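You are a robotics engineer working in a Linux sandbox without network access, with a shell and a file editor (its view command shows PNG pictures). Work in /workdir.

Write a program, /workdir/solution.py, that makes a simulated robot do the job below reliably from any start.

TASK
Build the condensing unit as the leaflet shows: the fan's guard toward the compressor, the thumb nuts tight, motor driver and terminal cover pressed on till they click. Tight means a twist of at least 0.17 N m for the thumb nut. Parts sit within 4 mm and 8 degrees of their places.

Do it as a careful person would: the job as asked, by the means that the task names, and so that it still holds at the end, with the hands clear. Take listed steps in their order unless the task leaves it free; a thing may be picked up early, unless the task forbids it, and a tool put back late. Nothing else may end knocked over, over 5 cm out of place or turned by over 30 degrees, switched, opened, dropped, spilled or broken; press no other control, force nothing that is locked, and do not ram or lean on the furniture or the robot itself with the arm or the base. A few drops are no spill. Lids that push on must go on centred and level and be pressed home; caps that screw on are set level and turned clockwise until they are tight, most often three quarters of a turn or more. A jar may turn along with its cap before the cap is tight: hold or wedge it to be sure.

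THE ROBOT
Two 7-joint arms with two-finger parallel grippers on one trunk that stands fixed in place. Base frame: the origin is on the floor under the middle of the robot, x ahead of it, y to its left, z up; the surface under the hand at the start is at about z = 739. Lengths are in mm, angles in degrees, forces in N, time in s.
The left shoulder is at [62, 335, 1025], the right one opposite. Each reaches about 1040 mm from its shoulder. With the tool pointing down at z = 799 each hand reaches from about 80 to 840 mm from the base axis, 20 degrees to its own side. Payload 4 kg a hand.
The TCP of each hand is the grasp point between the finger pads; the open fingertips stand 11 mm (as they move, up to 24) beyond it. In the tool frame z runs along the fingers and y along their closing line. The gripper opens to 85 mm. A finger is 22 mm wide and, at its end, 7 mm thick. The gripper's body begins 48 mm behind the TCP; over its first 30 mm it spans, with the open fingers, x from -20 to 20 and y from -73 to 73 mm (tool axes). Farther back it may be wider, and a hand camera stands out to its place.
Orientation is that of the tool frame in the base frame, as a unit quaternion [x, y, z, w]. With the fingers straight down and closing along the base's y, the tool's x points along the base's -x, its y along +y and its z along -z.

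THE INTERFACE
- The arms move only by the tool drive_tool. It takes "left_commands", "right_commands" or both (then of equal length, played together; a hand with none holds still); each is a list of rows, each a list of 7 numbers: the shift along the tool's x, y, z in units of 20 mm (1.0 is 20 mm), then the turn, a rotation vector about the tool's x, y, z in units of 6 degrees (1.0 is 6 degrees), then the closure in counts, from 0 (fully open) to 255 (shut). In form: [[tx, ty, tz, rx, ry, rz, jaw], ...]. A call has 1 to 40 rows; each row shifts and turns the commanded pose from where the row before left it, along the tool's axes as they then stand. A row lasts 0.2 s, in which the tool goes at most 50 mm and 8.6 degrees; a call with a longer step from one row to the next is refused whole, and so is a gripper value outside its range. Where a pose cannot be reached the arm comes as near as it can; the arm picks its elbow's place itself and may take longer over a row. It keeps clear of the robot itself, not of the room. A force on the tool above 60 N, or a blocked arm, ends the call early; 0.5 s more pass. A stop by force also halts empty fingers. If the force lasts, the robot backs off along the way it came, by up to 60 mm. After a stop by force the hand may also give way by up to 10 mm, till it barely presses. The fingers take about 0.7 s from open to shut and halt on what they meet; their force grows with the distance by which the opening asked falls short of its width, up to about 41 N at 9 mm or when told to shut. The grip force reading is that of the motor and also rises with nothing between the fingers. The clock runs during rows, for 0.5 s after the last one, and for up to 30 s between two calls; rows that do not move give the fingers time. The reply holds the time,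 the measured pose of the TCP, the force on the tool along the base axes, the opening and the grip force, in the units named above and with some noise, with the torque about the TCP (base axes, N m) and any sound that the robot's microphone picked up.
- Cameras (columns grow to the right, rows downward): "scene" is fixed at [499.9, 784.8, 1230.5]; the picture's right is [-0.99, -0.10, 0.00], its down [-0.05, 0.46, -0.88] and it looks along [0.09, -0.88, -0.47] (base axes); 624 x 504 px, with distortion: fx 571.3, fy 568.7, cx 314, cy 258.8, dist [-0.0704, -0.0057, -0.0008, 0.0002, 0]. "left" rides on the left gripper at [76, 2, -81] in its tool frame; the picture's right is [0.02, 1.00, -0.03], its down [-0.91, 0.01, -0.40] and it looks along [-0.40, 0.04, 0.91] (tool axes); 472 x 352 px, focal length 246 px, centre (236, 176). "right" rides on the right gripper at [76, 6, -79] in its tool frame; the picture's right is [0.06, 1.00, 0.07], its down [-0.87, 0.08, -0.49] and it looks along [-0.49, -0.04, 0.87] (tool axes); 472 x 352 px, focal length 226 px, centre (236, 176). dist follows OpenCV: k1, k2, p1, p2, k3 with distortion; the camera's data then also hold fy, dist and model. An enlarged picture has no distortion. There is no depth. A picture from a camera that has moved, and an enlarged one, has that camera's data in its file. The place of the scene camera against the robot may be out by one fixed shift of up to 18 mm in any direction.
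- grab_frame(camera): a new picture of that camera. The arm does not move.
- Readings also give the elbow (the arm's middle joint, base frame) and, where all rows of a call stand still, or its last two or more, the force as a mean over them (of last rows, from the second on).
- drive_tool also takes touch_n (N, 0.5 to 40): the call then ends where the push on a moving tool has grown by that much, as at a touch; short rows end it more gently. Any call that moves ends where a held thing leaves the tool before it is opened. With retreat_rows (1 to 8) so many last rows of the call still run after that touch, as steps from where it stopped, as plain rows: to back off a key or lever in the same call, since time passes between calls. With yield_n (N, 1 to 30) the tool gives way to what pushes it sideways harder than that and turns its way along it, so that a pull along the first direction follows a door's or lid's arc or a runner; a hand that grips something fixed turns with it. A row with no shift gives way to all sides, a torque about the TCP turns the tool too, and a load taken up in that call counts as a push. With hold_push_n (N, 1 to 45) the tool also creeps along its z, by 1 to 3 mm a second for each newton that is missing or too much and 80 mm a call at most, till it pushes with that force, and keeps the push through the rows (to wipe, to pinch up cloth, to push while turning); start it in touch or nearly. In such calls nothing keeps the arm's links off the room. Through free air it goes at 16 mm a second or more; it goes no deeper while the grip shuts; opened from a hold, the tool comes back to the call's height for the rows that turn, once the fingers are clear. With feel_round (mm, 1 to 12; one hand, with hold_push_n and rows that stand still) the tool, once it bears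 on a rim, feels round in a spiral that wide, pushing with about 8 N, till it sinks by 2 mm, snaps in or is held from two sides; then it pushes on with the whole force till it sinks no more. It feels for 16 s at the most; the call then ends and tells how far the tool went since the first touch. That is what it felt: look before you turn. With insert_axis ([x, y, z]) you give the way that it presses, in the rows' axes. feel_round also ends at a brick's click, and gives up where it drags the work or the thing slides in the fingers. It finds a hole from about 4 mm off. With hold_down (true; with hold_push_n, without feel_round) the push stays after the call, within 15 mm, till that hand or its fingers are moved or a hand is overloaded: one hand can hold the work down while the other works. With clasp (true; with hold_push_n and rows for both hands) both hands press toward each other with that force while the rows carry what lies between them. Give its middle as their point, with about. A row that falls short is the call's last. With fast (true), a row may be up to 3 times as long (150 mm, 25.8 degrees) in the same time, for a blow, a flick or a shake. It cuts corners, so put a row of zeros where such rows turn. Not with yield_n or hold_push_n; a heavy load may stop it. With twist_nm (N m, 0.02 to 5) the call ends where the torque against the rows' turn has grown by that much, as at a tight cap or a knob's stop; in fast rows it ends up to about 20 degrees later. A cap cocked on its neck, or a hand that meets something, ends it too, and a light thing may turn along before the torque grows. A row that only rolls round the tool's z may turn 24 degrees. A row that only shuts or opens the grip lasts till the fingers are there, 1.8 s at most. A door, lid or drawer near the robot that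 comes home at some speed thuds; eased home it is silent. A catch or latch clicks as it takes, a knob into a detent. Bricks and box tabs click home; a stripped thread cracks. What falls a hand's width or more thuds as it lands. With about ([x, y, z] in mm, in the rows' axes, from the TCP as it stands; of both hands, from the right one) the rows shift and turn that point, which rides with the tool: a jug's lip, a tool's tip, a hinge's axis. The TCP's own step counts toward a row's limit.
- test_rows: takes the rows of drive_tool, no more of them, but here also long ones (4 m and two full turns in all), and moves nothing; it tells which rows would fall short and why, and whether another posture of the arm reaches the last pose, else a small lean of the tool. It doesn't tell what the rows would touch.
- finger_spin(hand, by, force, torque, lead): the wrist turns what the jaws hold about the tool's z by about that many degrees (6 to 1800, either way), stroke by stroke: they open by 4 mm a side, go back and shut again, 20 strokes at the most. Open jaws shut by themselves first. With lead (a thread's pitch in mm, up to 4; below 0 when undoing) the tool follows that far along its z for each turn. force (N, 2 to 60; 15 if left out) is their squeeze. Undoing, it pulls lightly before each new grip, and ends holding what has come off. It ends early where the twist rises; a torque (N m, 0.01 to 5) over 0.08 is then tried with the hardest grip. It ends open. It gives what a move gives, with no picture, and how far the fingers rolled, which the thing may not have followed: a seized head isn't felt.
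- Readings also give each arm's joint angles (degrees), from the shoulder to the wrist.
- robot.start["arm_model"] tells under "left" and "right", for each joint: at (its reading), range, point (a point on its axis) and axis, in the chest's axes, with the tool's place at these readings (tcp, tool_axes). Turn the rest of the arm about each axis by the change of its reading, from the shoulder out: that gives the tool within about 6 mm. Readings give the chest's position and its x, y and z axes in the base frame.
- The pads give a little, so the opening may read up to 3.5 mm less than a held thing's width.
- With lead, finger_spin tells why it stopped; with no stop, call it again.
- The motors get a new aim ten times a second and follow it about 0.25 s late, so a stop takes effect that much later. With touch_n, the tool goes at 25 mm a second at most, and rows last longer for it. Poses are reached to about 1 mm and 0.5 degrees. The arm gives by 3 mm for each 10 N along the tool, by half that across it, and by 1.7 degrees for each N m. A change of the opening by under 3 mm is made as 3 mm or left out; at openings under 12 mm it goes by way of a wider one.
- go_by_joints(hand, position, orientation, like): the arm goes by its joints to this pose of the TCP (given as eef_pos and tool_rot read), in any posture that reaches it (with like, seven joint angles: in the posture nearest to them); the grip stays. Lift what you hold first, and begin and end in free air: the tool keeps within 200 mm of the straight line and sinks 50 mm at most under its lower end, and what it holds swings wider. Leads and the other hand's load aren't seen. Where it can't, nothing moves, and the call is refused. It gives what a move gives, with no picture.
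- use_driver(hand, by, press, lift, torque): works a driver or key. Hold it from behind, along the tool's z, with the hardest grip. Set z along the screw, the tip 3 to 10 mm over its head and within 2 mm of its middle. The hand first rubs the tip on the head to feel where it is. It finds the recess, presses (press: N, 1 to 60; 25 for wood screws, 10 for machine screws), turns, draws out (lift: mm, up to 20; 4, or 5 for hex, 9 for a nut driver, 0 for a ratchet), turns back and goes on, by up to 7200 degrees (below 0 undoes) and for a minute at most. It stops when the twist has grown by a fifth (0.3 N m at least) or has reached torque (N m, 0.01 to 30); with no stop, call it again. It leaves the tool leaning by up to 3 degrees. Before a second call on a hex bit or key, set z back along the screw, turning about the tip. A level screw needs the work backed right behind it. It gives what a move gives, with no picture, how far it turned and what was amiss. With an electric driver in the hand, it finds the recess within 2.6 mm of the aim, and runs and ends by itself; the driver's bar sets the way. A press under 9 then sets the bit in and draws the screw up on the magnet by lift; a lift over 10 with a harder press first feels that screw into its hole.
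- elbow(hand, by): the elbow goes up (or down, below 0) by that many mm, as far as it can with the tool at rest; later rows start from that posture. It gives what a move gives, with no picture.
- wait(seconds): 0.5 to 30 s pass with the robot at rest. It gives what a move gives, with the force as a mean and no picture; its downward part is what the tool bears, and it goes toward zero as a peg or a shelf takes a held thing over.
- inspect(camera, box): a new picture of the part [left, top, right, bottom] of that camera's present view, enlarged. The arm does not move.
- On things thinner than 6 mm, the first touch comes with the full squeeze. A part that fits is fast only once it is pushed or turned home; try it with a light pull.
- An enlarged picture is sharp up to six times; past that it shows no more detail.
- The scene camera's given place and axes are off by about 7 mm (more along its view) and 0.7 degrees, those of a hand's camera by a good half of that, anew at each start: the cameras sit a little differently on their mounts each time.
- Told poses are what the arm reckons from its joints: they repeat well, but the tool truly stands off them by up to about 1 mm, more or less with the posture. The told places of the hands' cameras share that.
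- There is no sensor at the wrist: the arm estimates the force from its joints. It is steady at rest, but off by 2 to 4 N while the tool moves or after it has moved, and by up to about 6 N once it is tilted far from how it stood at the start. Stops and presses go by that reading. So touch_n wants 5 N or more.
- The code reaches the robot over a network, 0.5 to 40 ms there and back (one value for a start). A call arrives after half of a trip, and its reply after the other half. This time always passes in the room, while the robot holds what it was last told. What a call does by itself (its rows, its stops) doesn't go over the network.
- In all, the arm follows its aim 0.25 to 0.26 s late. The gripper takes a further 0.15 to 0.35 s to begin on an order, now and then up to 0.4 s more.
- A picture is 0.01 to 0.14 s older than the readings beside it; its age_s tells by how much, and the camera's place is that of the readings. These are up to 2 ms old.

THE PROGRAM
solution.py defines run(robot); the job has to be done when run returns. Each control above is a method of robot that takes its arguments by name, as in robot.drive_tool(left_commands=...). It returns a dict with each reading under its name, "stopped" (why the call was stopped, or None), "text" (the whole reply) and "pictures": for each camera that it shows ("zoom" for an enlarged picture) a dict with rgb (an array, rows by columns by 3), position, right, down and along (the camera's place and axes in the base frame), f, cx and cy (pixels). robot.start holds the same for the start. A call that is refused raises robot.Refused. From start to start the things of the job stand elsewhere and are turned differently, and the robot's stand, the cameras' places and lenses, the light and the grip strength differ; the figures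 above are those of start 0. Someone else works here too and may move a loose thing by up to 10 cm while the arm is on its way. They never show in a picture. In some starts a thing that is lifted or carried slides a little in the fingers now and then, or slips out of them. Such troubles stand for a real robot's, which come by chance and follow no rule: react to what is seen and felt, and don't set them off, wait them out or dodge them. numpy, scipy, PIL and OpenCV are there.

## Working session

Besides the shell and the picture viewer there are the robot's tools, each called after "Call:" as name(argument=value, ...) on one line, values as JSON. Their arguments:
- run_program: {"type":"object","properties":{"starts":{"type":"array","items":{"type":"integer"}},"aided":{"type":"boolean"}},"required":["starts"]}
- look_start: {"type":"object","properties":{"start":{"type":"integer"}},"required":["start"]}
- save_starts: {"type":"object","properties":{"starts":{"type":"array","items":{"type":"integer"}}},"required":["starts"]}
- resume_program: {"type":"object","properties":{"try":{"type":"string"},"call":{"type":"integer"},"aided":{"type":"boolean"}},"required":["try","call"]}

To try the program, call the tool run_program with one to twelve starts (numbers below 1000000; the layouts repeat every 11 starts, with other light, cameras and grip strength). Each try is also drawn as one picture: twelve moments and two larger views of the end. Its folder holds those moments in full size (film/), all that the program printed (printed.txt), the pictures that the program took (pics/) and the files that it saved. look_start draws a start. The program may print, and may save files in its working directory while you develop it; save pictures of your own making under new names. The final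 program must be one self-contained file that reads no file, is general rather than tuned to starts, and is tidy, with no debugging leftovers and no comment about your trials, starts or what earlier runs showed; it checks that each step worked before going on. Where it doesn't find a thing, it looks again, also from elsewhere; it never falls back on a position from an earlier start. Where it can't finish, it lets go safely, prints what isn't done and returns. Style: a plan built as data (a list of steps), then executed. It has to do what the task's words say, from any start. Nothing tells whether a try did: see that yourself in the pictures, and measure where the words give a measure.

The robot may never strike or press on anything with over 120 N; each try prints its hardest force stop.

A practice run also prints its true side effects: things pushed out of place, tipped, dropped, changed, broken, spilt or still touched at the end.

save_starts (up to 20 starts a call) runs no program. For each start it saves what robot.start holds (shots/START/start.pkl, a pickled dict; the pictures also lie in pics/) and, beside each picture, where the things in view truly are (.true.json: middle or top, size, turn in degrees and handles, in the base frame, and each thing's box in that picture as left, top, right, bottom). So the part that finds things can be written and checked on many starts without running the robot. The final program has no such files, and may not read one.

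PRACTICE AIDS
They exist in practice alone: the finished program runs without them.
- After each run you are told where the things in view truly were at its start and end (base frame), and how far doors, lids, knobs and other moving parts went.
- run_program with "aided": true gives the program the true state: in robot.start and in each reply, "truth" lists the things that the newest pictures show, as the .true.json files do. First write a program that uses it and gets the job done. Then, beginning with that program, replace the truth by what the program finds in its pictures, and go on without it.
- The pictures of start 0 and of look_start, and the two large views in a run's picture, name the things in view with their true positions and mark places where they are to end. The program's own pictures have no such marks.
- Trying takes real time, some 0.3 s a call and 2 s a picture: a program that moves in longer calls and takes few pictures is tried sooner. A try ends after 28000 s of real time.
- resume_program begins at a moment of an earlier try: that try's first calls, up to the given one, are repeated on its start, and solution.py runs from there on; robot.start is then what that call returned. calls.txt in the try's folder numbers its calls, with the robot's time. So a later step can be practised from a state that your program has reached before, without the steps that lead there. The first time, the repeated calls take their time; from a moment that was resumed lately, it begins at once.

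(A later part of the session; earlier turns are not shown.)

View /workdir/view/sc1.png

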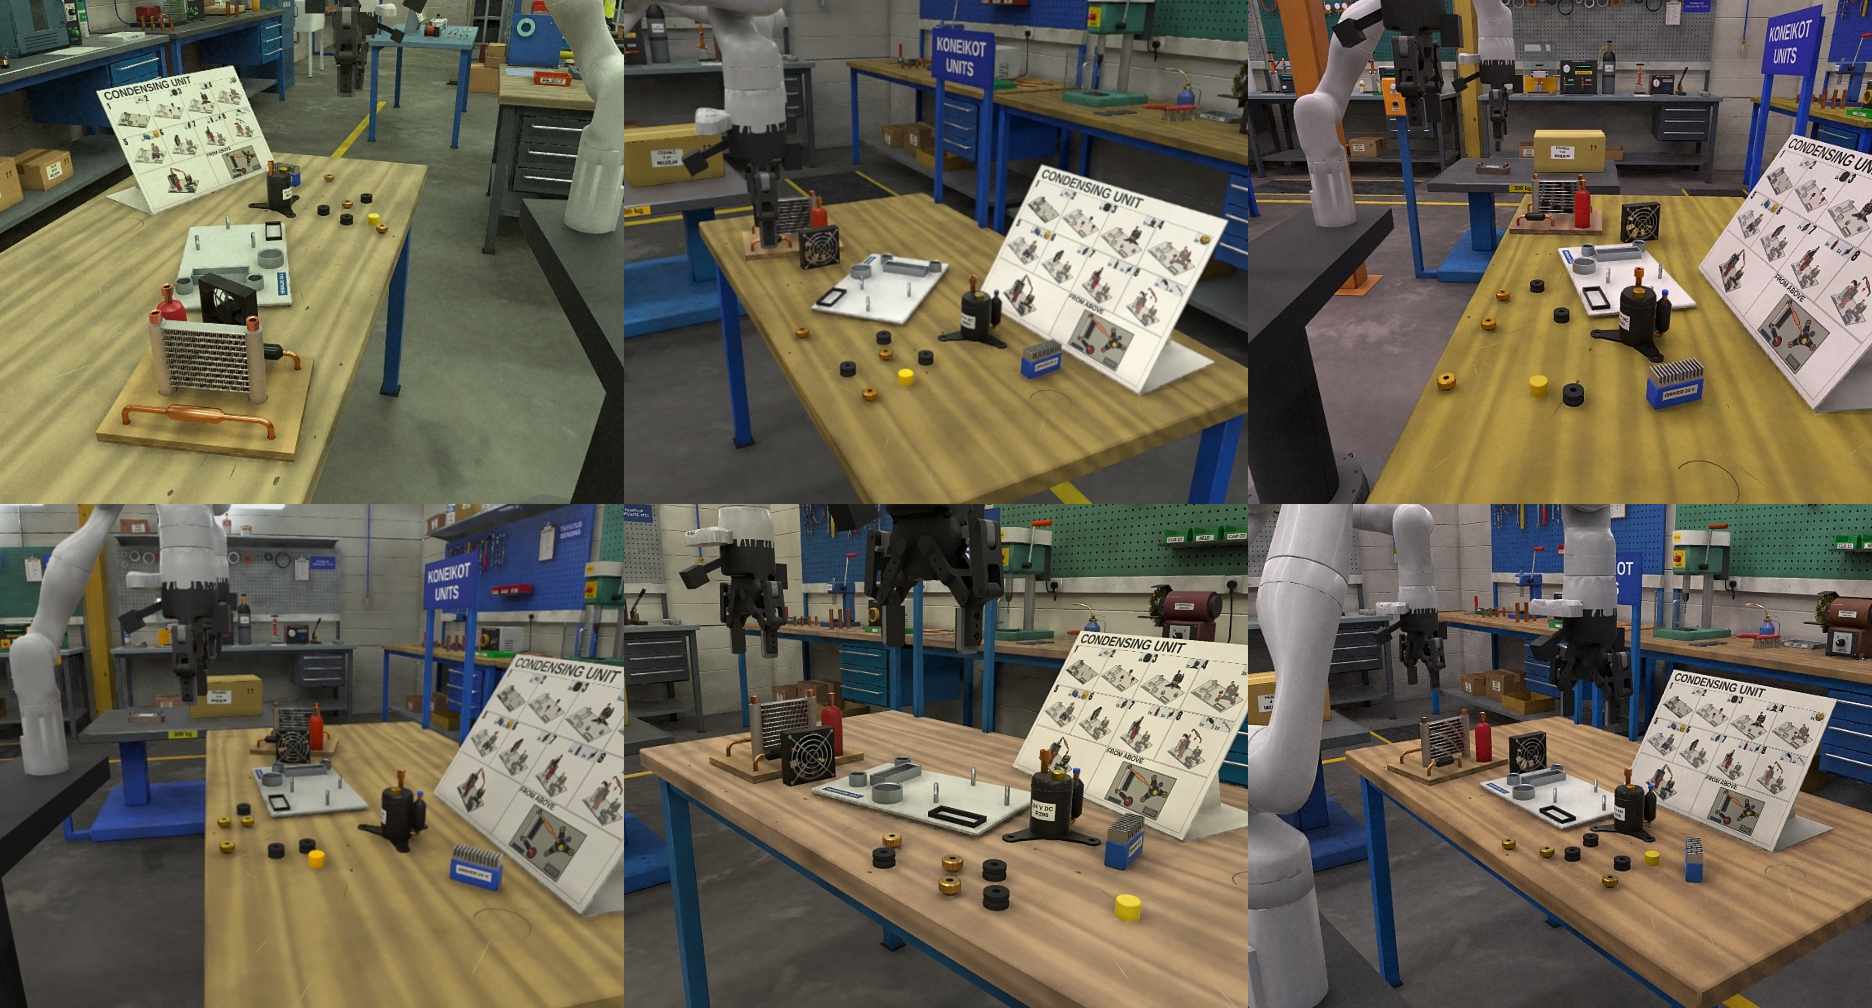

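View /workdir/view/sc2.png

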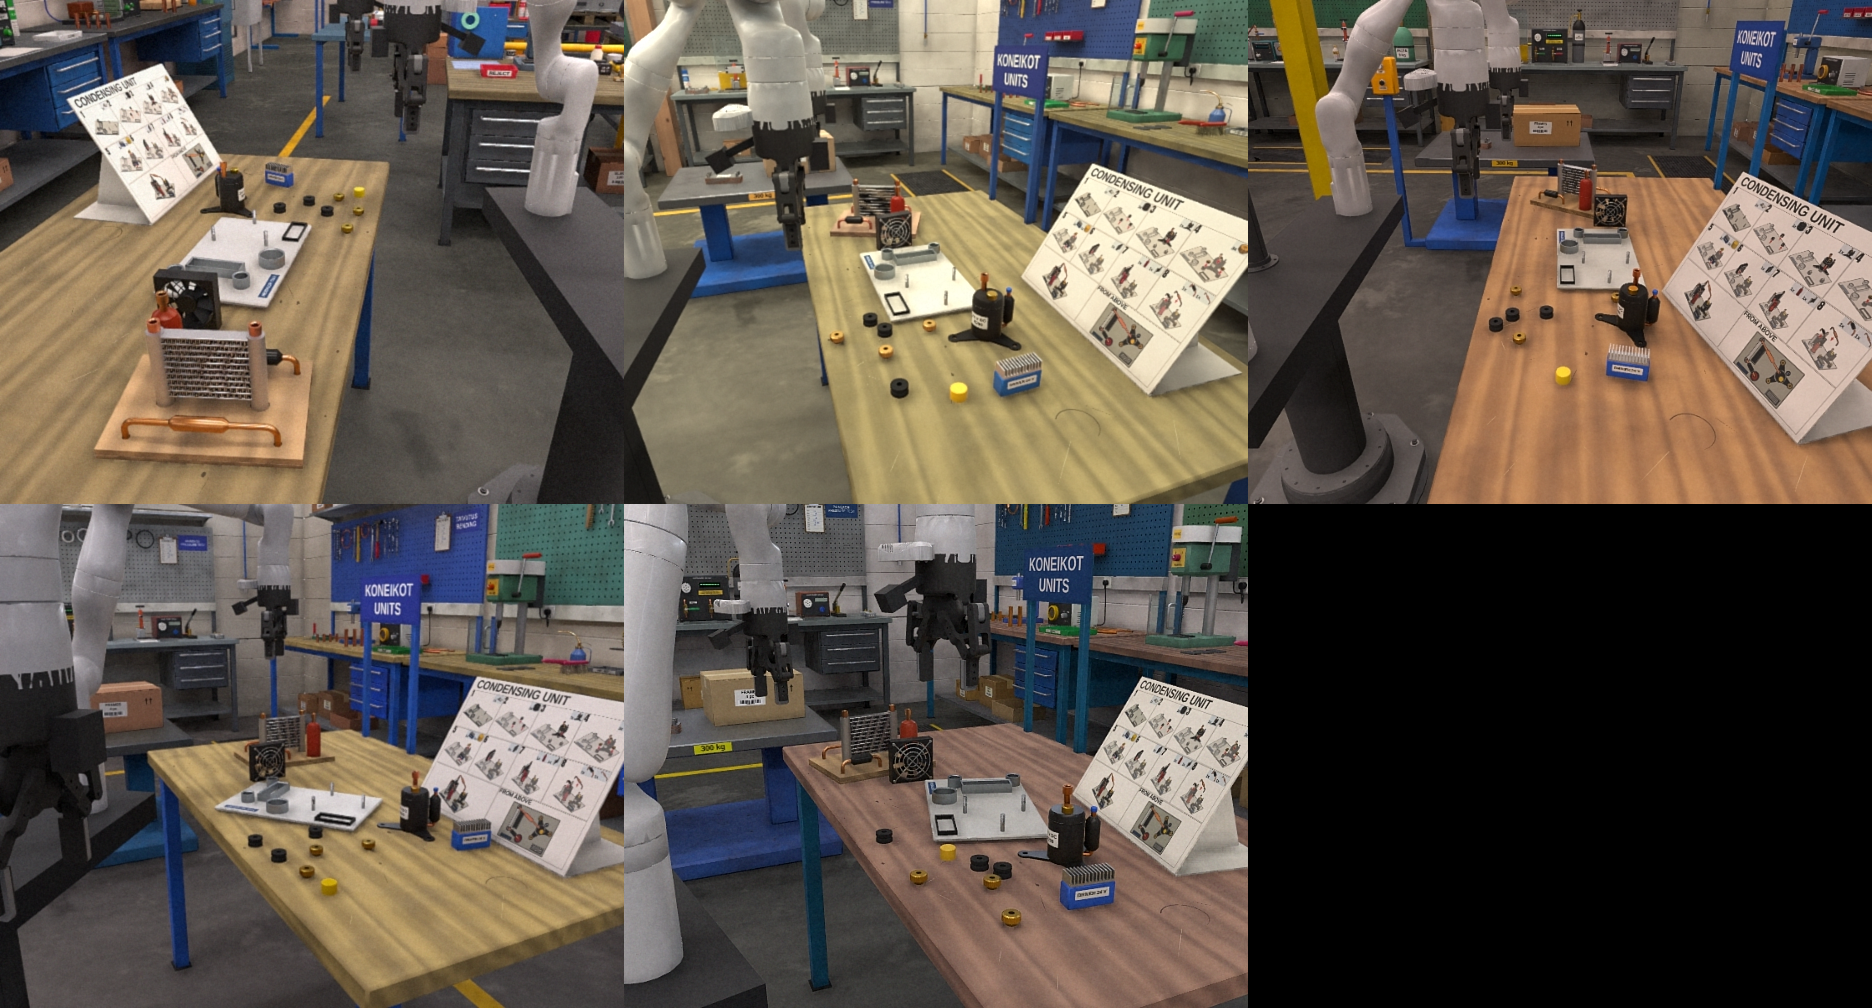

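```bash
cd /workdir; cat > dev/base.py <<'E'
import numpy as np, cv2, pickle, os, time
from scipy.spatial.transform import Rotation as Rot

def down(yaw):
    return Rot.from_euler('z', yaw, degrees=True) * Rot.from_quat([0, 1, 0, 0])

class Arm:
    def __init__(s, robot, name):
        s.robot, s.name = robot, name
        s.jaw = 0
        s.take(robot.start)
        pic = robot.start['pictures'].get(name)
        if pic is None:
            r = robot.grab_frame(camera=name); pic = r['pictures'][name]
        s.cam_p = s.R.inv().apply(pic['position'] - s.p)
        s.cam_R = s.R.inv() * Rot.from_matrix(np.array([pic['right'], pic['down'], pic['along']]).T)
    def take(s, r):
        s.r = r
        s.p = np.array(r[s.name + '_eef_pos']); s.R = Rot.from_quat(r[s.name + '_tool_rot'])
        return r
    def rows(s, p, R, step=45, turn=8):
        p = np.asarray(p, float)
        rv = (s.R.inv() * R).as_rotvec(degrees=True)
        n = int(max(1, np.ceil(np.linalg.norm(p - s.p) / step), np.ceil(np.linalg.norm(rv) / turn)))
        out = []
        for i in range(n):
            Ri = s.R * Rot.from_rotvec(rv * i / n, degrees=True)
            out.append([*(Ri.inv().apply(p - s.p) / n / 20), *(rv / n / 6), s.jaw])
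        return [[float(x) for x in r] for r in out]
    def drive(s, rows, **k):
        return s.take(s.robot.drive_tool(**{s.name + '_commands': rows}, **k))
    def move(s, p, R, step=45, **k):
        rows = s.rows(p, R, step)
        while rows:
            r = s.drive(rows[:40], **k); rows = rows[40:]
        return r
    def look(s, eye, at, rightdir):
        a = np.array(at, float) - eye; a /= np.linalg.norm(a)
        r = np.array(rightdir, float); r -= a * (r @ a); r /= np.linalg.norm(r)
        Rc = Rot.from_matrix(np.array([r, np.cross(a, r), a]).T)
        R = Rc * s.cam_R.inv()
        return s.move(np.array(eye) - R.apply(s.cam_p), R)

def project(pic, P):
    d = np.asarray(P, float) - pic['position']
    z = d @ pic['along']
    return np.stack([pic['cx'] + pic['f'] * (d @ pic['right']) / z, pic['cy'] + pic.get('fy', pic['f']) * (d @ pic['down']) / z], -1)
E
cat dev/base.py > solution.py; cat >> solution.py <<'E'

def run(robot):
    print(os.getcwd(), os.listdir('.'), os.path.exists('/workdir/dev'))
    print(robot.start.get('truth'))
    L, R = Arm(robot, 'left'), Arm(robot, 'right')
    r = L.move([450, 300, 1080], down(0))
    print(r['text'], r.keys(), r['pictures'].keys())
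    c = np.array([931, -515, 863.]); n = np.array([-0.839*0.81, 0.545*0.81, 0.59])
    R.move([541, -400, 1080], down(0))
    r = R.look(c + n * 330, c, [0.545, 0.839, 0])
    print(r['text'])
    print(r.get('truth'))
    for j in range(3):
        for i in range(4):
            b = [76 + i * 78, 60 + j * 75, 76 + i * 78 + 90, 60 + j * 75 + 85]
            t=time.time()
            r = robot.inspect(camera='right', box=b)
            print(b, time.time()-t, {k:(v if k!='rgb' else v.shape) for k,v in r['pictures']['zoom'].items()})
    print(r['text'], r.keys())
    r = robot.inspect(camera='scene', box=[90,60,280,220])
E
```

```text
(no output)
```

Call:
run_program(starts=[0], aided=true)

```text
start 0: the program ran to its end; ended at 9 s after 16 calls; force stops 0; side effects: none; picture: runs/003_start0/film.png
truly, at the start (base frame, mm): compressor mount middle [553.0, -300.0, 746.0], turned -79.0 degrees; compressor mount middle [604.0, -345.0, 746.0], turned -85.0 degrees; compressor mount middle [514.0, -421.0, 746.0], turned -91.0 degrees; small compressor middle [696.0, -388.0, 792.0], turned -118.0 degrees; guarded fan middle [699.0, 115.0, 782.0], turned -120.0 degrees; finned condenser middle [689.0, 255.0, 806.0], turned 88.0 degrees; small receiver middle [751.0, 195.0, 806.0], turned -68.0 degrees; discharge pipe middle [691.0, 315.0, 764.0], turned 178.0 degrees; liquid pipe middle [636.0, 195.0, 765.0], turned 178.0 degrees; thumb nut middle [481.0, -259.0, 746.0], turned -94.0 degrees; thumb nut middle [607.0, -547.0, 746.0], turned -70.0 degrees; thumb nut middle [555.0, -381.0, 746.0], turned -90.0 degrees; terminal cover middle [498.0, -304.0, 747.0], turned -121.0 degrees; motor driver middle [707.0, -522.0, 762.0], turned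 -25.0 degrees; base pan middle [742.0, -101.0, 759.0], turned -80.0 degrees; leaflet middle [931.0, -515.0, 863.0], turned -123.0 degrees
truly, at the end (base frame, mm): compressor mount middle [553.0, -300.0, 746.0], turned -79.0 degrees; compressor mount middle [604.0, -345.0, 746.0], turned -85.0 degrees; compressor mount middle [514.0, -421.0, 746.0], turned -91.0 degrees; small compressor middle [696.0, -388.0, 792.0], turned -118.0 degrees; guarded fan middle [699.0, 115.0, 782.0], turned -120.0 degrees; finned condenser middle [689.0, 255.0, 806.0], turned 88.0 degrees; small receiver middle [751.0, 195.0, 806.0], turned -68.0 degrees; discharge pipe middle [691.0, 315.0, 764.0], turned 178.0 degrees; liquid pipe middle [636.0, 195.0, 765.0], turned 178.0 degrees; thumb nut middle [481.0, -259.0, 746.0], turned -94.0 degrees; thumb nut middle [607.0, -547.0, 746.0], turned -70.0 degrees; thumb nut middle [555.0, -381.0, 746.0], turned -90.0 degrees; terminal cover middle [498.0, -304.0, 747.0], turned -121.0 degrees; motor driver middle [707.0, -522.0, 762.0], turned -25.0 degrees; leaflet middle [931.0, -515.0, 863.0], turned -123.0 degrees; parts board middle [689.0, 251.0, 746.0], turned -92.0 degrees
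24080610275268555 {'position': array([ 685.5, -369. , 1065.4]), 'right': array([ 0.502 ,  0.8648, -0.0155]), 'down': array([ 0.5376, -0.2979,  0.7888]), 'along': array([ 0.6775, -0.4043, -0.6145]), 'f': 934.9, 'cx': 712.2, 'cy': 169.8, 'age_s': 0.035, 'rgb': (352, 472, 3)}
[154, 135, 244, 220] 0.250216007232666 {'position': array([ 685.5, -369. , 1065.4]), 'right': array([ 0.5019,  0.8648, -0.0154]), 'down': array([ 0.5376, -0.298 ,  0.7888]), 'along': array([ 0.6775, -0.4043, -0.6145]), 'f': 934.9, 'cx': 389.2, 'cy': 169.8, 'age_s': 0.042, 'rgb': (352, 472, 3)}
[232, 135, 322, 220] 0.22870755195617676 {'position': array([ 685.5, -369. , 1065.4]), 'right': array([ 0.5019,  0.8648, -0.0154]), 'down': array([ 0.5377, -0.298 ,  0.7887]), 'along': array([ 0.6775, -0.4042, -0.6146]), 'f': 934.9, 'cx': 66.2, 'cy': 169.8, 'age_s': 0.049, 'rgb': (352, 472, 3)}
[310, 135, 400, 220] 0.23438382148742676 {'position': array([ 685.5, -369. , 1065.4]), 'right': array([ 0.5019,  0.8648, -0.0154]), 'down': array([ 0.5377, -0.298 ,  0.7887]), 'along': array([ 0.6775, -0.4042, -0.6146]), 'f': 934.9, 'cx': -256.8, 'cy': 169.8, 'age_s': 0.045, 'rgb': (352, 472, 3)}
[76, 210, 166, 295] 0.3083951473236084 {'position': array([ 685.5, -369. , 1065.4]), 'right': array([ 0.5019,  0.8648, -0.0154]), 'down': array([ 0.5377, -0.298 ,  0.7887]), 'along': array([ 0.6775, -0.4041, -0.6146]), 'f': 934.9, 'cx': 712.2, 'cy': -140.8, 'age_s': 0.052, 'rgb': (352, 472, 3)}
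[154, 210, 244, 295] 0.23875880241394043 {'position': array([ 685.5, -369. , 1065.3]), 'right': array([ 0.5019,  0.8648, -0.0154]), 'down': array([ 0.5377, -0.298 ,  0.7887]), 'along': array([ 0.6775, -0.4041, -0.6147]), 'f': 934.9, 'cx': 389.2, 'cy': -140.8, 'age_s': 0.048, 'rgb': (352, 472, 3)}
[232, 210, 322, 295] 0.24045062065124512 {'position': array([ 685.5, -369. , 1065.3]), 'right': array([ 0.5018,  0.8648, -0.0154]), 'down': array([ 0.5378, -0.298 ,  0.7887]), 'along': array([ 0.6775, -0.4041, -0.6147]), 'f': 934.9, 'cx': 66.2, 'cy': -140.8, 'age_s': 0.055, 'rgb': (352, 472, 3)}
[310, 210, 400, 295] 0.31672072410583496 {'position': array([ 685.5, -369. , 1065.3]), 'right': array([ 0.5018,  0.8649, -0.0154]), 'down': array([ 0.5378, -0.298 ,  0.7886]), 'along': array([ 0.6775, -0.4041, -0.6147]), 'f': 934.9, 'cx': -256.8, 'cy': -140.8, 'age_s': 0.052, 'rgb': (352, 472, 3)}
4.14 times; it has an f, cx and cy of its own dict_keys(['stopped', 'text', '4.14 times; it has an f, cx and cy of its own', 'truth', 'pictures'])
```

```bash
cd /workdir; ls -R runs/003_start0; cut -c1-900 runs/003_start0/printed.txt | head -60; cat runs/003_start0/calls.txt | cut -c1-300
```

```text
runs/003_start0:
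calls.txt
film
film.png
pics
printed.txt
solution.py

runs/003_start0/film:
00_0s.png
01_0s.png
02_0s.png
03_9s.png
04_9s.png
05_9s.png
06_9s.png
07_9s.png
08_9s.png
09_9s.png
10_9s.png
11_9s.png

runs/003_start0/pics:
000_left.json
000_left.png
000_right.json
000_right.png
000_scene.json
000_scene.png
005_zoom.json
005_zoom.png
006_zoom.json
006_zoom.png
007_zoom.json
007_zoom.png
008_zoom.json
008_zoom.png
009_zoom.json
009_zoom.png
010_zoom.json
010_zoom.png
011_zoom.json
011_zoom.png
012_zoom.json
012_zoom.png
013_zoom.json
013_zoom.png
014_zoom.json
014_zoom.png
015_zoom.json
015_zoom.png
016_zoom.json
016_zoom.png
017_zoom.json
017_zoom.png
/workdir/runs/003_start0 ['.link', 'solution.py', 'printed.txt', 'pics'] True
[{'name': 'compressor mount', 'centre': [553.0, -300.0, 746.0], 'size': [24.0, 24.0, 15.0], 'yaw': -79.0, 'tilt': 0, 'foot_top_z': [739.0, 754.0]}, {'name': 'compressor mount', 'centre': [604.0, -345.0, 746.0], 'size': [24.0, 24.0, 15.0], 'yaw': -85.0, 'tilt': 0, 'foot_top_z': [739.0, 754.0]}, {'name': 'compressor mount', 'centre': [514.0, -421.0, 746.0], 'size': [24.0, 24.0, 15.0], 'yaw': -91.0, 'tilt': 0, 'foot_top_z': [739.0, 754.0]}, {'name': 'small compressor', 'centre': [696.0, -388.0, 792.0], 'size': [108.0, 122.0, 107.0], 'yaw': -118.0, 'tilt': 0, 'foot_top_z': [739.0, 846.0]}, {'name': 'guarded fan', 'centre': [699.0, 115.0, 782.0], 'size': [24.0, 87.0, 87.0], 'yaw': -120.0, 'tilt': 0, 'foot_top_z': [739.0, 825.0]}, {'name': 'finned condenser', 'centre': [689.0, 255.0, 806.0], 'size': [21.0, 134.0, 122.0], 'yaw': 88.0, 'tilt': 0, 'foot_top_z': [745.0, 867.0]}, {'name': 'small re
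t: 2.7
left_eef_pos: [450.6, 300.0, 1079.9]
left_tool_rot: [0.0, 1.0, 0.0, 0.001]
left_ft_force: [0.4, -1.6, -0.3]
left_wrist_torque: [0.2, 0.24, 0.08]
left_finger_gap: 85.2
left_finger_force: 0.1
left_joint angles: [-9.9, 12.0, -17.8, 87.3, 3.7, 81.2, 171.9]
left_elbow: [143.0, 350.2, 1436.9]
right_eef_pos: [541.4, -522.1, 982.2]
right_tool_rot: [0.0, 1.0, -0.001, 0.0]
right_ft_force: [0.2, 0.4, 0.3]
right_wrist_torque: [-0.18, -0.09, -0.08]
right_finger_gap: 85.2
right_finger_force: 0.0
right_joint angles: [2.9, 35.4, 44.2, 77.2, -24.4, 76.9, -138.7]
right_elbow: [307.8, -324.9, 1364.9]
left joints allow a turn about the tool's z of: [0.0, -360.0]
chest position: [-0.1, -0.1, 1024.8]
chest axes: [[1.0, 0.0, 0.0], [0.0, 1.0, 0.0], [0.0, 0.0, 1.0]] dict_keys(['stopped', 'text', 't', 'left_eef_pos', 'left_tool_rot', 'left_ft_force', 'left_wrist_torque', 'left_finger_gap', 'left_finger_force', 'left_joint angles', 'left_elbow', 'right_eef_pos', 'right_tool_rot', 'right_ft_force', 'right_wrist_torque', 'right_finger_gap', 'right_finger_force', 'right_joint angles', 'right_elbow', "left joints allow a turn about the tool's z of", 'chest position', 'chest axes', 'truth', 'pictures']) dict_keys([])
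t: 8.7
left_eef_pos: [450.6, 299.4, 1079.9]
left_tool_rot: [0.0, 1.0, 0.0, 0.001]
left_ft_force: [0.6, -1.0, 0.0]
left_wrist_torque: [0.12, 0.32, 0.1]
left_finger_gap: 85.2
left_finger_force: 0.0
left_joint angles: [-9.8, 12.0, -17.8, 87.3, 3.7, 81.2, 171.8]
left_elbow: [143.0, 350.2, 1436.9]
right_eef_pos: [769.6, -424.4, 1021.8]
right_tool_rot: [0.272, 0.941, -0.019, 0.199]
right_ft_force: [-0.3, 0.7, -0.1]
right_wrist_torque: [-0.27, 0.0, -0.21]
right_finger_gap: 85.2
right_finger_force: 0.0
right_joint angles: [21.0, 67.7, 105.7, 54.0, -86.3, 92.9, -175.5]
right_elbow: [431.1, -202.0, 1177.8]
right hand out of reach, approached as far as the arm can: row 6 (row 6: joint 7 at its end (1 is at the shoulder); short by 20.0 mm and 4.0 degrees)
right joints allow a turn about the tool's z of: [0.0, -350.0]
chest position: [-0.1, -0.1, 1024.8]
chest axes: [[1.0, 0.0, 0.0], [0.0, 1.0, 0.0], [0.0, 0.0, 1.0]]
[{'name': 'compressor mount', 'centre': [553.0, -300.0, 746.0], 'size': [24.0, 24.0, 15.0], 'yaw': -79.0, 'tilt': 0, 'foot_top_z': [739.0, 754.0]}, {'name': 'compressor mount', 'centre': [604.0, -345.0, 746.0], 'size': [24.0, 24.0, 15.0], 'yaw': -85.0, 'tilt': 0, 'foot_top_z': [739.0, 754.0]}, {'name': 'compressor mount', 'centre': [514.0, -421.0, 746.0], 'size': [24.0, 24.0, 15.0], 'yaw': -91.0, 'tilt': 0, 'foot_top_z': [739.0, 754.0]}, {'name': 'small compressor', 'centre': [696.0, -388.0, 792.0], 'size': [108.0, 122.0, 107.0], 'yaw': -118.0, 'tilt': 0, 'foot_top_z': [739.0, 846.0]}, {'name': 'guarded fan', 'centre': [699.0, 115.0, 782.0], 'size': [24.0, 87.0, 87.0], 'yaw': -120.0, 'tilt': 0, 'foot_top_z': [739.0, 825.0]}, {'name': 'finned condenser', 'centre': [689.0, 255.0, 806.0], 'size': [21.0, 134.0, 122.0], 'yaw': 88.0, 'tilt': 0, 'foot_top_z': [745.0, 867.0]}, {'name':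 'small re
[76, 60, 166, 145] 0.7106645107269287 {'position': array([ 685.5, -368.9, 1065.6]), 'right': array([ 0.5019,  0.8648, -0.0156]), 'down': array([ 0.5375, -0.2977,  0.789 ]), 'along': array([ 0.6777, -0.4044, -0.6143]), 'f': 934.9, 'cx': 712.2, 'cy': 480.4, 'age_s': 0.029, 'rgb': (352, 472, 3)}
[154, 60, 244, 145] 0.261737585067749 {'position': array([ 685.5, -369. , 1065.5]), 'right': array([ 0.502 ,  0.8648, -0.0156]), 'down': array([ 0.5375, -0.2978,  0.7889]), 'along': array([ 0.6776, -0.4044, -0.6143]), 'f': 934.9, 'cx': 389.2, 'cy': 480.4, 'age_s': 0.036, 'rgb': (352, 472, 3)}
[232, 60, 322, 145] 0.2622997760772705 {'position': array([ 685.5, -369. , 1065.5]), 'right': array([ 0.502 ,  0.8648, -0.0155]), 'down': array([ 0.5375, -0.2978,  0.7889]), 'along': array([ 0.6776, -0.4044, -0.6144]), 'f': 934.9, 'cx': 66.2, 'cy': 480.4, 'age_s': 0.032, 'rgb': (352, 472, 3)}
[310, 60, 400, 145] 0.2349400520324707 {'position': array([ 685.5, -369. , 1065.5]), 'right': array([ 0.502 ,  0.8648, -0.0155]), 'down': array([ 0.5376, -0.2979,  0.7888]), 'along': array([ 0.6776, -0.4043, -0.6144]), 'f': 934.9, 'cx': -256.8, 'cy': 480.4, 'age_s': 0.039, 'rgb': (352, 472, 3)}
[76, 135, 166, 220] 0.24080610275268555 {'position': array([ 685.5, -369. , 1065.4]), 'right': array([ 0.502 ,  0.8648, -0.0155]), 'down': array([ 0.5376, -0.2979,  0.7888]), 'along': array([ 0.6775, -0.4043, -0.6145]), 'f': 934.9, 'cx': 712.2, 'cy': 169.8, 'age_s': 0.035, 'rgb': (352, 472, 3)}
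[154, 135, 244, 220] 0.250216007232666 {'position': array([ 685.5, -369. , 1065.4]), 'right': array([ 0.5019,  0.8648, -0.0154]), 'down': array([ 0.5376, -0.298 ,  0.7888]), 'along': array([ 0.6775, -0.4043, -0.6145]), 'f': 934.9, 'cx': 389.2, 'cy': 169.8, 'age_s': 0.042, 'rgb': (352, 472, 3)}
[232, 135, 322, 220] 0.22870755195617676 {'position': array([ 685.5, -369. , 1065.4]), 'right': array([ 0.5019,  0.8648, -0.0154]), 'down': array([ 0.5377, -0.298 ,  0.7887]), 'along': array([ 0.6775, -0.4042, -0.6146]), 'f': 934.9, 'cx': 66.2, 'cy': 169.8, 'age_s': 0.049, 'rgb': (352, 472, 3)}
[310, 135, 400, 220] 0.23438382148742676 {'position': array([ 685.5, -369. , 1065.4]), 'right': array([ 0.5019,  0.8648, -0.0154]), 'down': array([ 0.5377, -0.298 ,  0.7887]), 'along': array([ 0.6775, -0.4042, -0.6146]), 'f': 934.9, 'cx': -256.8, 'cy': 169.8, 'age_s': 0.045, 'rgb': (352, 472, 3)}
[76, 210, 166, 295] 0.3083951473236084 {'position': array([ 685.5, -369. , 1065.4]), 'right': array([ 0.5019,  0.8648, -0.0154]), 'down': array([ 0.5377, -0.298 ,  0.7887]), 'along': array([ 0.6775, -0.4041, -0.6146]), 'f': 934.9, 'cx': 712.2, 'cy': -140.8, 'age_s': 0.052, 'rgb': (352, 472, 3)}
[154, 210, 244, 295] 0.23875880241394043 {'position': array([ 685.5, -369. , 1065.3]), 'right': array([ 0.5019,  0.8648, -0.0154]), 'down': array([ 0.5377, -0.298 ,  0.7887]), 'along': array([ 0.6775, -0.4041, -0.6147]), 'f': 934.9, 'cx': 389.2, 'cy': -140.8, 'age_s': 0.048, 'rgb': (352, 472, 3)}
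[232, 210, 322, 295] 0.24045062065124512 {'position': array([ 685.5, -369. , 1065.3]), 'right': array([ 0.5018,  0.8648, -0.0154]), 'down': array([ 0.5378, -0.298 ,  0.7887]), 'along': array([ 0.6775, -0.4041, -0.6147]), 'f': 934.9, 'cx': 66.2, 'cy': -140.8, 'age_s': 0.055, 'rgb': (352, 472, 3)}
[310, 210, 400, 295] 0.31672072410583496 {'position': array([ 685.5, -369. , 1065.3]), 'right': array([ 0.5018,  0.8649, -0.0154]), 'down': array([ 0.5378, -0.298 ,  0.7886]), 'along': array([ 0.6775, -0.4041, -0.6147]), 'f': 934.9, 'cx': -256.8, 'cy': -140.8, 'age_s': 0.052, 'rgb': (352, 472, 3)}
4.14 times; it has an f, cx and cy of its own dict_keys(['stopped', 'text', '4.14 times; it has an f, cx and cy of its own', 'truth', 'pictures'])
1 2.7 s drive_tool
2 4.8 s drive_tool
3 8.7 s drive_tool
4 8.7 s inspect
5 8.7 s inspect
6 8.8 s inspect
7 8.8 s inspect
8 8.8 s inspect
9 8.9 s inspect
10 8.9 s inspect
11 8.9 s inspect
12 9.0 s inspect
13 9.0 s inspect
14 9.0 s inspect
15 9.1 s inspect
16 9.1 s inspect
```

View /workdir/runs/003_start0/film.png

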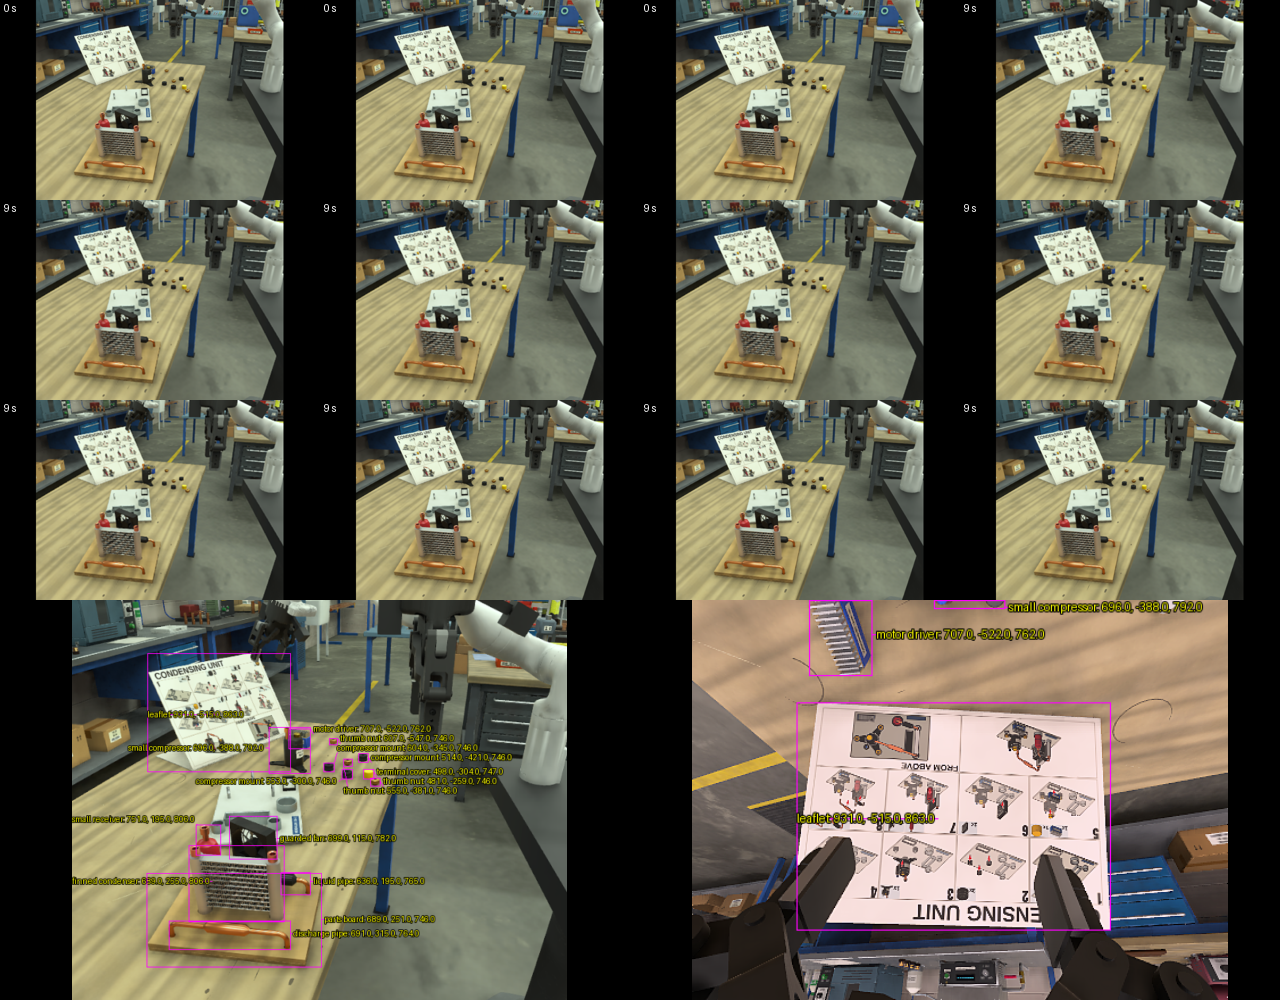

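```bash
cd /workdir; cat > dev/mosaic.py <<'E'
import json,cv2,numpy as np,sys,glob
def mosaic(files):
    J=[json.load(open(f[:-4]+'.json')) for f in files]
    x0=max(j['cx'] for j in J); y0=max(j['cy'] for j in J)
    W=int(x0-min(j['cx'] for j in J))+474; H=int(y0-min(j['cy'] for j in J))+354
    M=np.zeros((H,W,3),np.uint8)
    for f,j in zip(files,J):
        im=cv2.imread(f); x=int(round(x0-j['cx'])); y=int(round(y0-j['cy']))
        M[y:y+im.shape[0],x:x+im.shape[1]]=im
    return M
if __name__=='__main__':
    cv2.imwrite(sys.argv[1],mosaic(sys.argv[2:])[::-1,::-1])
E
python3 dev/mosaic.py view/leaf.png $(ls runs/003_start0/pics/0*_zoom.png | head -12)
```

```text
(no output)
```

View /workdir/view/leaf.png

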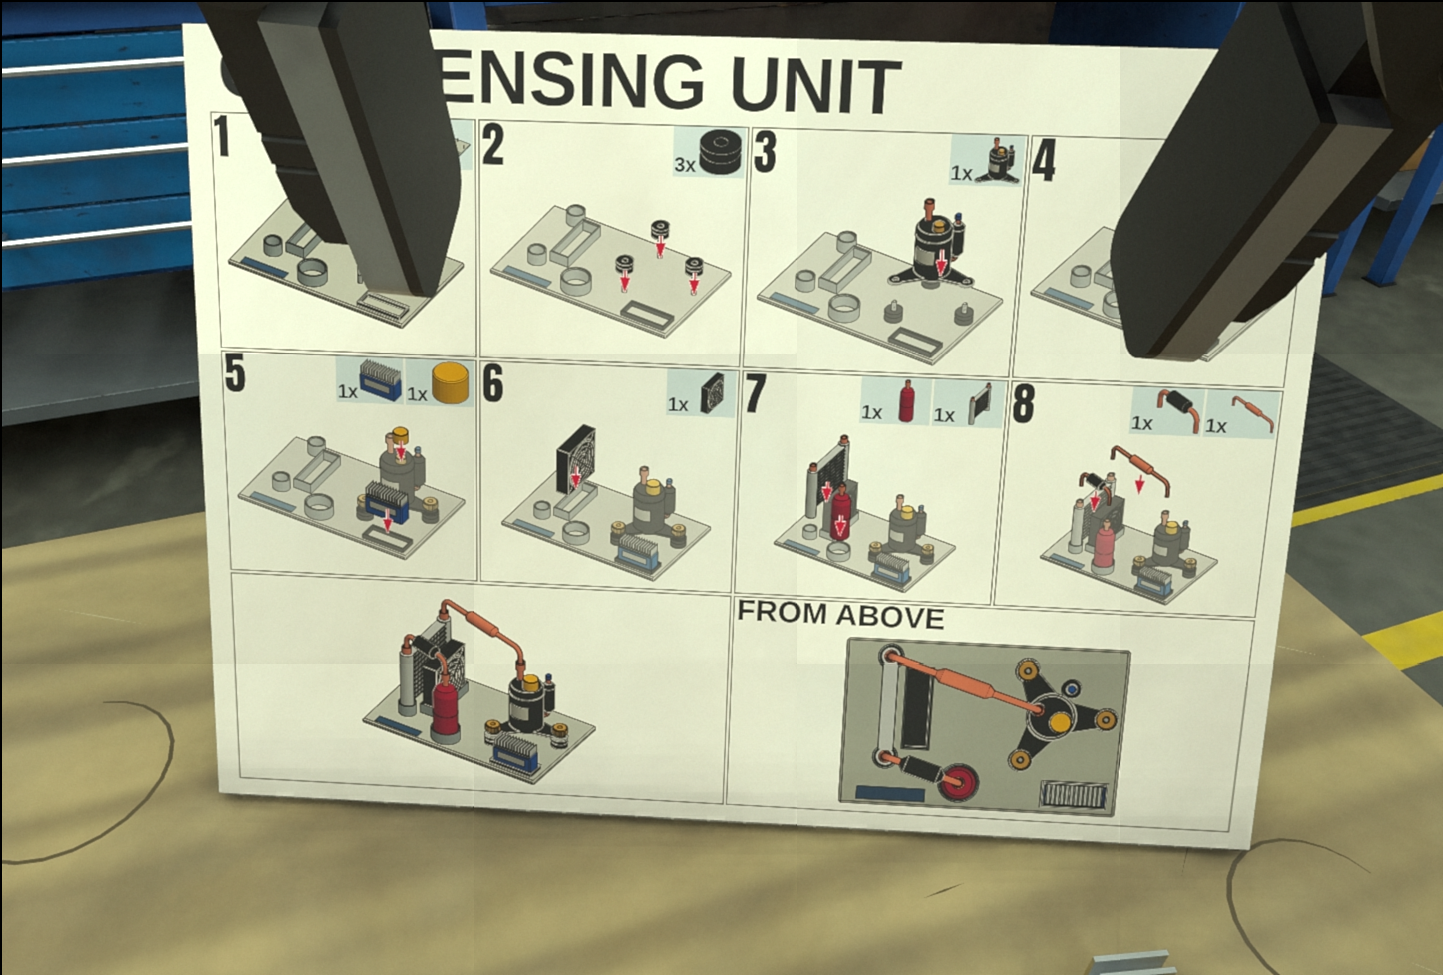

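```bash
cd /workdir; cat >> dev/base.py <<'E'

UPPER, FORE, HAND = 420.8, 314.4, 309.5
def ik(name, p, R, swivel=0.):
    sg = 1 if name == 'left' else -1
    S = np.array([60, 330 * sg, 1025.])
    M = R.as_matrix()
    W = np.asarray(p) - HAND * M[:, 2] - S
    d = np.linalg.norm(W)
    if d > UPPER + FORE - 1: return None
    t4 = np.arccos((d * d - UPPER**2 - FORE**2) / (2 * UPPER * FORE))
    a = np.arctan2(FORE * np.sin(t4), UPPER + FORE * np.cos(t4))
    A = Rot.from_rotvec(W / d * np.radians(swivel)) * Rot.from_euler('ZY', [np.arctan2(W[1], W[0]), np.arccos(W[2] / d) - a])
    t123 = A.as_euler('ZYZ')
    t567 = ((A * Rot.from_euler('y', t4)).inv() * R * Rot.from_euler('z', np.pi)).as_euler('ZYZ')
    return np.degrees([*t123, t4, *t567]) * [-sg, 1, sg, 1, sg, 1, sg]

def lean(az, tilt):
    "camera outward along azimuth az, fingers leaning outward by tilt"
    return Rot.from_euler('ZY', [az, -tilt], degrees=True) * Rot.from_quat([1, 0, 0, 0])

def goj(arm, p, R):
    q = ik(arm.name, p, R)
    return arm.take(arm.robot.go_by_joints(hand=arm.name, position=[float(x) for x in p], orientation=[float(x) for x in R.as_quat()], like=[float(x) for x in q]))

def campic(arm, f):
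    M = (arm.R * arm.cam_R).as_matrix()
    return dict(position=arm.p + arm.R.apply(arm.cam_p), right=M[:, 0], down=M[:, 1], along=M[:, 2], f=f, cx=236, cy=176)

def zoom_at(arm, P, half):
    f = arm.robot.start['pictures'][arm.name]['f']
    c = campic(arm, f); u, v = project(c, P); h = max(30, half * f / ((P - c['position']) @ c['along'])); w = h * 472 / 352
    h = min(h, 176); w = min(w, 236)
    u = np.clip(u, w, 472 - w); v = np.clip(v, h, 352 - h)
    pic = arm.robot.inspect(camera=arm.name, box=[int(u - w), int(v - h), int(u + w), int(v + h)])['pictures']['zoom']
    pic['tcp'] = arm.p; pic['rot'] = arm.R.as_quat(); pic['arm'] = arm.name
    return pic
E
cat dev/base.py > solution.py; cat >> solution.py <<'E'

def view(arm, P, az, el, dist):
    "camera at azimuth az / elevation el as seen from P"
    d = Rot.from_euler('ZY', [az, -el], degrees=True).apply([1, 0, 0])
    eye = P + d * dist
    best = None
    for roll in range(0, 360, 15):
        for off in (0, 12, 22):
            r = Rot.from_rotvec(d * np.radians(roll)).apply(np.cross([0.01, 0, 1], d)); r /= np.linalg.norm(r)
            Rc = Rot.from_matrix(np.array([r, np.cross(-d, r), -d]).T) * Rot.from_euler('x', -off, degrees=True)
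            R = Rc * arm.cam_R.inv(); p = eye - R.apply(arm.cam_p)
            q = ik(arm.name, p, R)
            if q is None or q[3] < 20 or q[3] > 140 or abs(q[5]) > 113 or abs(q[6]) > 165 or abs(q[4]) > 150 or p[2] < 900: continue
            cost = abs(q[6]) / 200 + R.as_matrix()[2, 2] * 3
            if best is None or cost < best[0]: best = cost, p, R
    if best is None: return False
    _, p, R = best
    try:
        arm.move(arm.p + [0, 0, 50], arm.R)
        goj(arm, p + [0, 0, 30] if ik(arm.name, p + [0,0,30], R) is not None else p, R)
        arm.move(p, R)
    except Exception as e:
        print('refused', e); return False
    arm.take(arm.robot.wait(seconds=1))
    return True

def run(robot):
    L, R = Arm(robot, 'left'), Arm(robot, 'right')
    print(goj(L, [500, 400, 1050], lean(0, 20))['text'])
    print(goj(R, [500, -400, 1050], lean(0, 20))['text'])
    out = []
    jobs = [(R, [('comp', [696, -388, 792], 75), ('driver', [707, -522, 762], 45)]),
            (R, [('mount', [553, -300, 746], 22), ('nut', [555, -381, 746], 22), ('cover', [498, -304, 747], 22)]),
            (R, [('pan', [742, -101, 750], 130), ('panA', [760, -180, 750], 70), ('panB', [730, -10, 750], 80), ('panC', [690, -225, 750], 40)]),
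            (L, [('fan', [699, 115, 782], 65), ('rec', [751, 195, 806], 70), ('liq', [636, 195, 765], 50)]),
            (L, [('cond', [689, 255, 806], 85), ('dis', [691, 315, 764], 80)])]
    for k, (arm, things) in enumerate(jobs):
        if k == 3: goj(R, [450, -500, 1050], lean(0, 20))
        for az, el in [(0, 88), (180, 45), (110, 40), (250, 40), (20, 60)]:
            if k == 0 and az == 20: az = 70
            if view(arm, np.array(things[0][1], float), az, el, 300):
                for n, P, h in things:
                    pic = zoom_at(arm, np.array(P, float), h); pic['tag'] = (n, az, el); out.append(pic)
            else: print('no view', things[0][0], az, el)
    pickle.dump(out, open('views.pkl', 'wb'))
E
```

```text
(no output)
```

Call:
run_program(starts=[0])

```text
start 0: the program crashed; ended at 73 s after 39 calls; force stops 0; side effects: none; picture: runs/004_start0/film.png
truly, at the start (base frame, mm): compressor mount middle [553.0, -300.0, 746.0], turned -79.0 degrees; compressor mount middle [604.0, -345.0, 746.0], turned -85.0 degrees; compressor mount middle [514.0, -421.0, 746.0], turned -91.0 degrees; small compressor middle [696.0, -388.0, 792.0], turned -118.0 degrees; guarded fan middle [699.0, 115.0, 782.0], turned -120.0 degrees; finned condenser middle [689.0, 255.0, 806.0], turned 88.0 degrees; small receiver middle [751.0, 195.0, 806.0], turned -68.0 degrees; discharge pipe middle [691.0, 315.0, 764.0], turned 178.0 degrees; liquid pipe middle [636.0, 195.0, 765.0], turned 178.0 degrees; thumb nut middle [481.0, -259.0, 746.0], turned -94.0 degrees; thumb nut middle [607.0, -547.0, 746.0], turned -70.0 degrees; thumb nut middle [555.0, -381.0, 746.0], turned -90.0 degrees; terminal cover middle [498.0, -304.0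, 747.0], turned -121.0 degrees; motor driver middle [707.0, -522.0, 762.0], turned -25.0 degrees; base pan middle [742.0, -101.0, 759.0], turned -80.0 degrees; leaflet middle [931.0, -515.0, 863.0], turned -123.0 degrees
truly, at the end (base frame, mm): compressor mount middle [553.0, -300.0, 746.0], turned -79.0 degrees; compressor mount middle [604.0, -345.0, 746.0], turned -85.0 degrees; compressor mount middle [514.0, -421.0, 746.0], turned -91.0 degrees; small compressor middle [696.0, -388.0, 792.0], turned -118.0 degrees; guarded fan middle [699.0, 115.0, 782.0], turned -120.0 degrees; finned condenser middle [689.0, 255.0, 806.0], turned 88.0 degrees; small receiver middle [751.0, 195.0, 806.0], turned -68.0 degrees; discharge pipe middle [691.0, 315.0, 764.0], turned 178.0 degrees; liquid pipe middle [636.0, 195.0, 765.0], turned 178.0 degrees; thumb nut middle [481.0, -259.0, 746.0], turned -94.0 degrees; thumb nut middle [607.0, -547.0, 746.0], turned -70.0 degrees; thumb nut middle [555.0, -381.0, 746.0], turned -90.0 degrees; terminal cover middle [498.0, -304.0, 747.0], turned -121.0 degrees; motor driver middle [707.0, -522.0, 762.0], turned -25.0 degrees; parts board middle [689.0, 251.0, 746.0], turned -92.0 degrees; base pan middle [742.0, -101.0, 759.0], turned -80.0 degrees
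t_ft_force: [0.2, -1.8, 0.3]
left_wrist_torque: [0.35, 0.13, 0.13]
left_finger_gap: 85.2
left_finger_force: 0.1
left_joint angles: [-9.8, 6.0, 2.6, 103.1, -5.9, 51.5, 15.3]
left_elbow: [102.1, 343.0, 1442.9]
right_eef_pos: [541.5, -522.2, 982.1]
right_tool_rot: [0.0, 1.0, -0.001, 0.0]
right_ft_force: [0.3, -0.1, 0.3]
right_wrist_torque: [0.08, -0.02, -0.14]
right_finger_gap: 85.2
right_finger_force: 0.1
right_joint angles: [2.9, 35.4, 44.2, 77.2, -24.4, 76.9, -138.7]
right_elbow: [307.8, -324.9, 1364.9]
chest position: [-0.1, -0.1, 1024.8]
chest axes: [[1.0, 0.0, 0.0], [0.0, 1.0, 0.0], [0.0, 0.0, 1.0]]
t: 15.5
left_eef_pos: [500.5, 400.0, 1049.9]
left_tool_rot: [0.985, 0.0, 0.174, 0.001]
left_ft_force: [0.3, -1.8, 0.3]
left_wrist_torque: [0.34, 0.18, 0.07]
left_finger_gap: 85.2
left_finger_force: 0.0
left_joint angles: [-9.8, 6.0, 2.6, 103.0, -5.9, 51.5, 15.3]
left_elbow: [102.8, 343.1, 1443.1]
right_eef_pos: [499.4, -399.9, 1049.8]
right_tool_rot: [0.985, -0.002, 0.174, -0.001]
right_ft_force: [-0.9, -0.2, -1.0]
right_wrist_torque: [-0.05, -0.11, -0.11]
right_finger_gap: 85.2
right_finger_force: 0.0
right_joint angles: [-9.5, 5.8, 3.0, 103.3, -5.9, 51.3, 15.0]
right_elbow: [101.9, -342.0, 1442.9]
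chest position: [-0.1, -0.1, 1024.8]
chest axes: [[1.0, 0.0, 0.0], [0.0, 1.0, 0.0], [0.0, 0.0, 1.0]]
solution.py:57: RuntimeWarning: invalid value encountered in arccos
  t4 = np.arccos((d * d - UPPER**2 - FORE**2) / (2 * UPPER * FORE))
Traceback (most recent call last):
  File "solution.py", line 124, in run
    if view(arm, np.array(things[0][1], float), az, el, 300):
       ~~~~^^^^^^^^^^^^^^^^^^^^^^^^^^^^^^^^^^^^^^^^^^^^^^^^^
  File "solution.py", line 95, in view
    q = ik(arm.name, p, R)
  File "solution.py", line 59, in ik
    A = Rot.from_rotvec(W / d * np.radians(swivel)) * Rot.from_euler('ZY', [np.arctan2(W[1], W[0]), np.arccos(W[2] / d) - a])
        ~~~~~~~~~~~~~~~~~~~~~~~~~~~~~~~~~~~~~~~~~~~~^~~~~~~~~~~~~~~~~~~~~~~~~~~~~~~~~~~~~~~~~~~~~~~~~~~~~~~~~~~~~~~~~~~~~~~~~
  File "scipy/spatial/transform/_rotation.pyx", line 2692, in scipy.spatial.transform._rotation.Rotation.__mul__
  File "scipy/spatial/transform/_rotation.pyx", line 870, in scipy.spatial.transform._rotation.Rotation.__init__
ValueError: Found zero norm quaternions in `quat`.
```

```bash
cd /workdir; sed -i 's/if d > UPPER + FORE - 1: return None/if d > UPPER + FORE - 1 or d < 250: return None/' dev/base.py solution.py; sed -n '/^def view/,/^def run/p' solution.py | head -n -1 >> dev/base.py
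```

```text
(no output)
```

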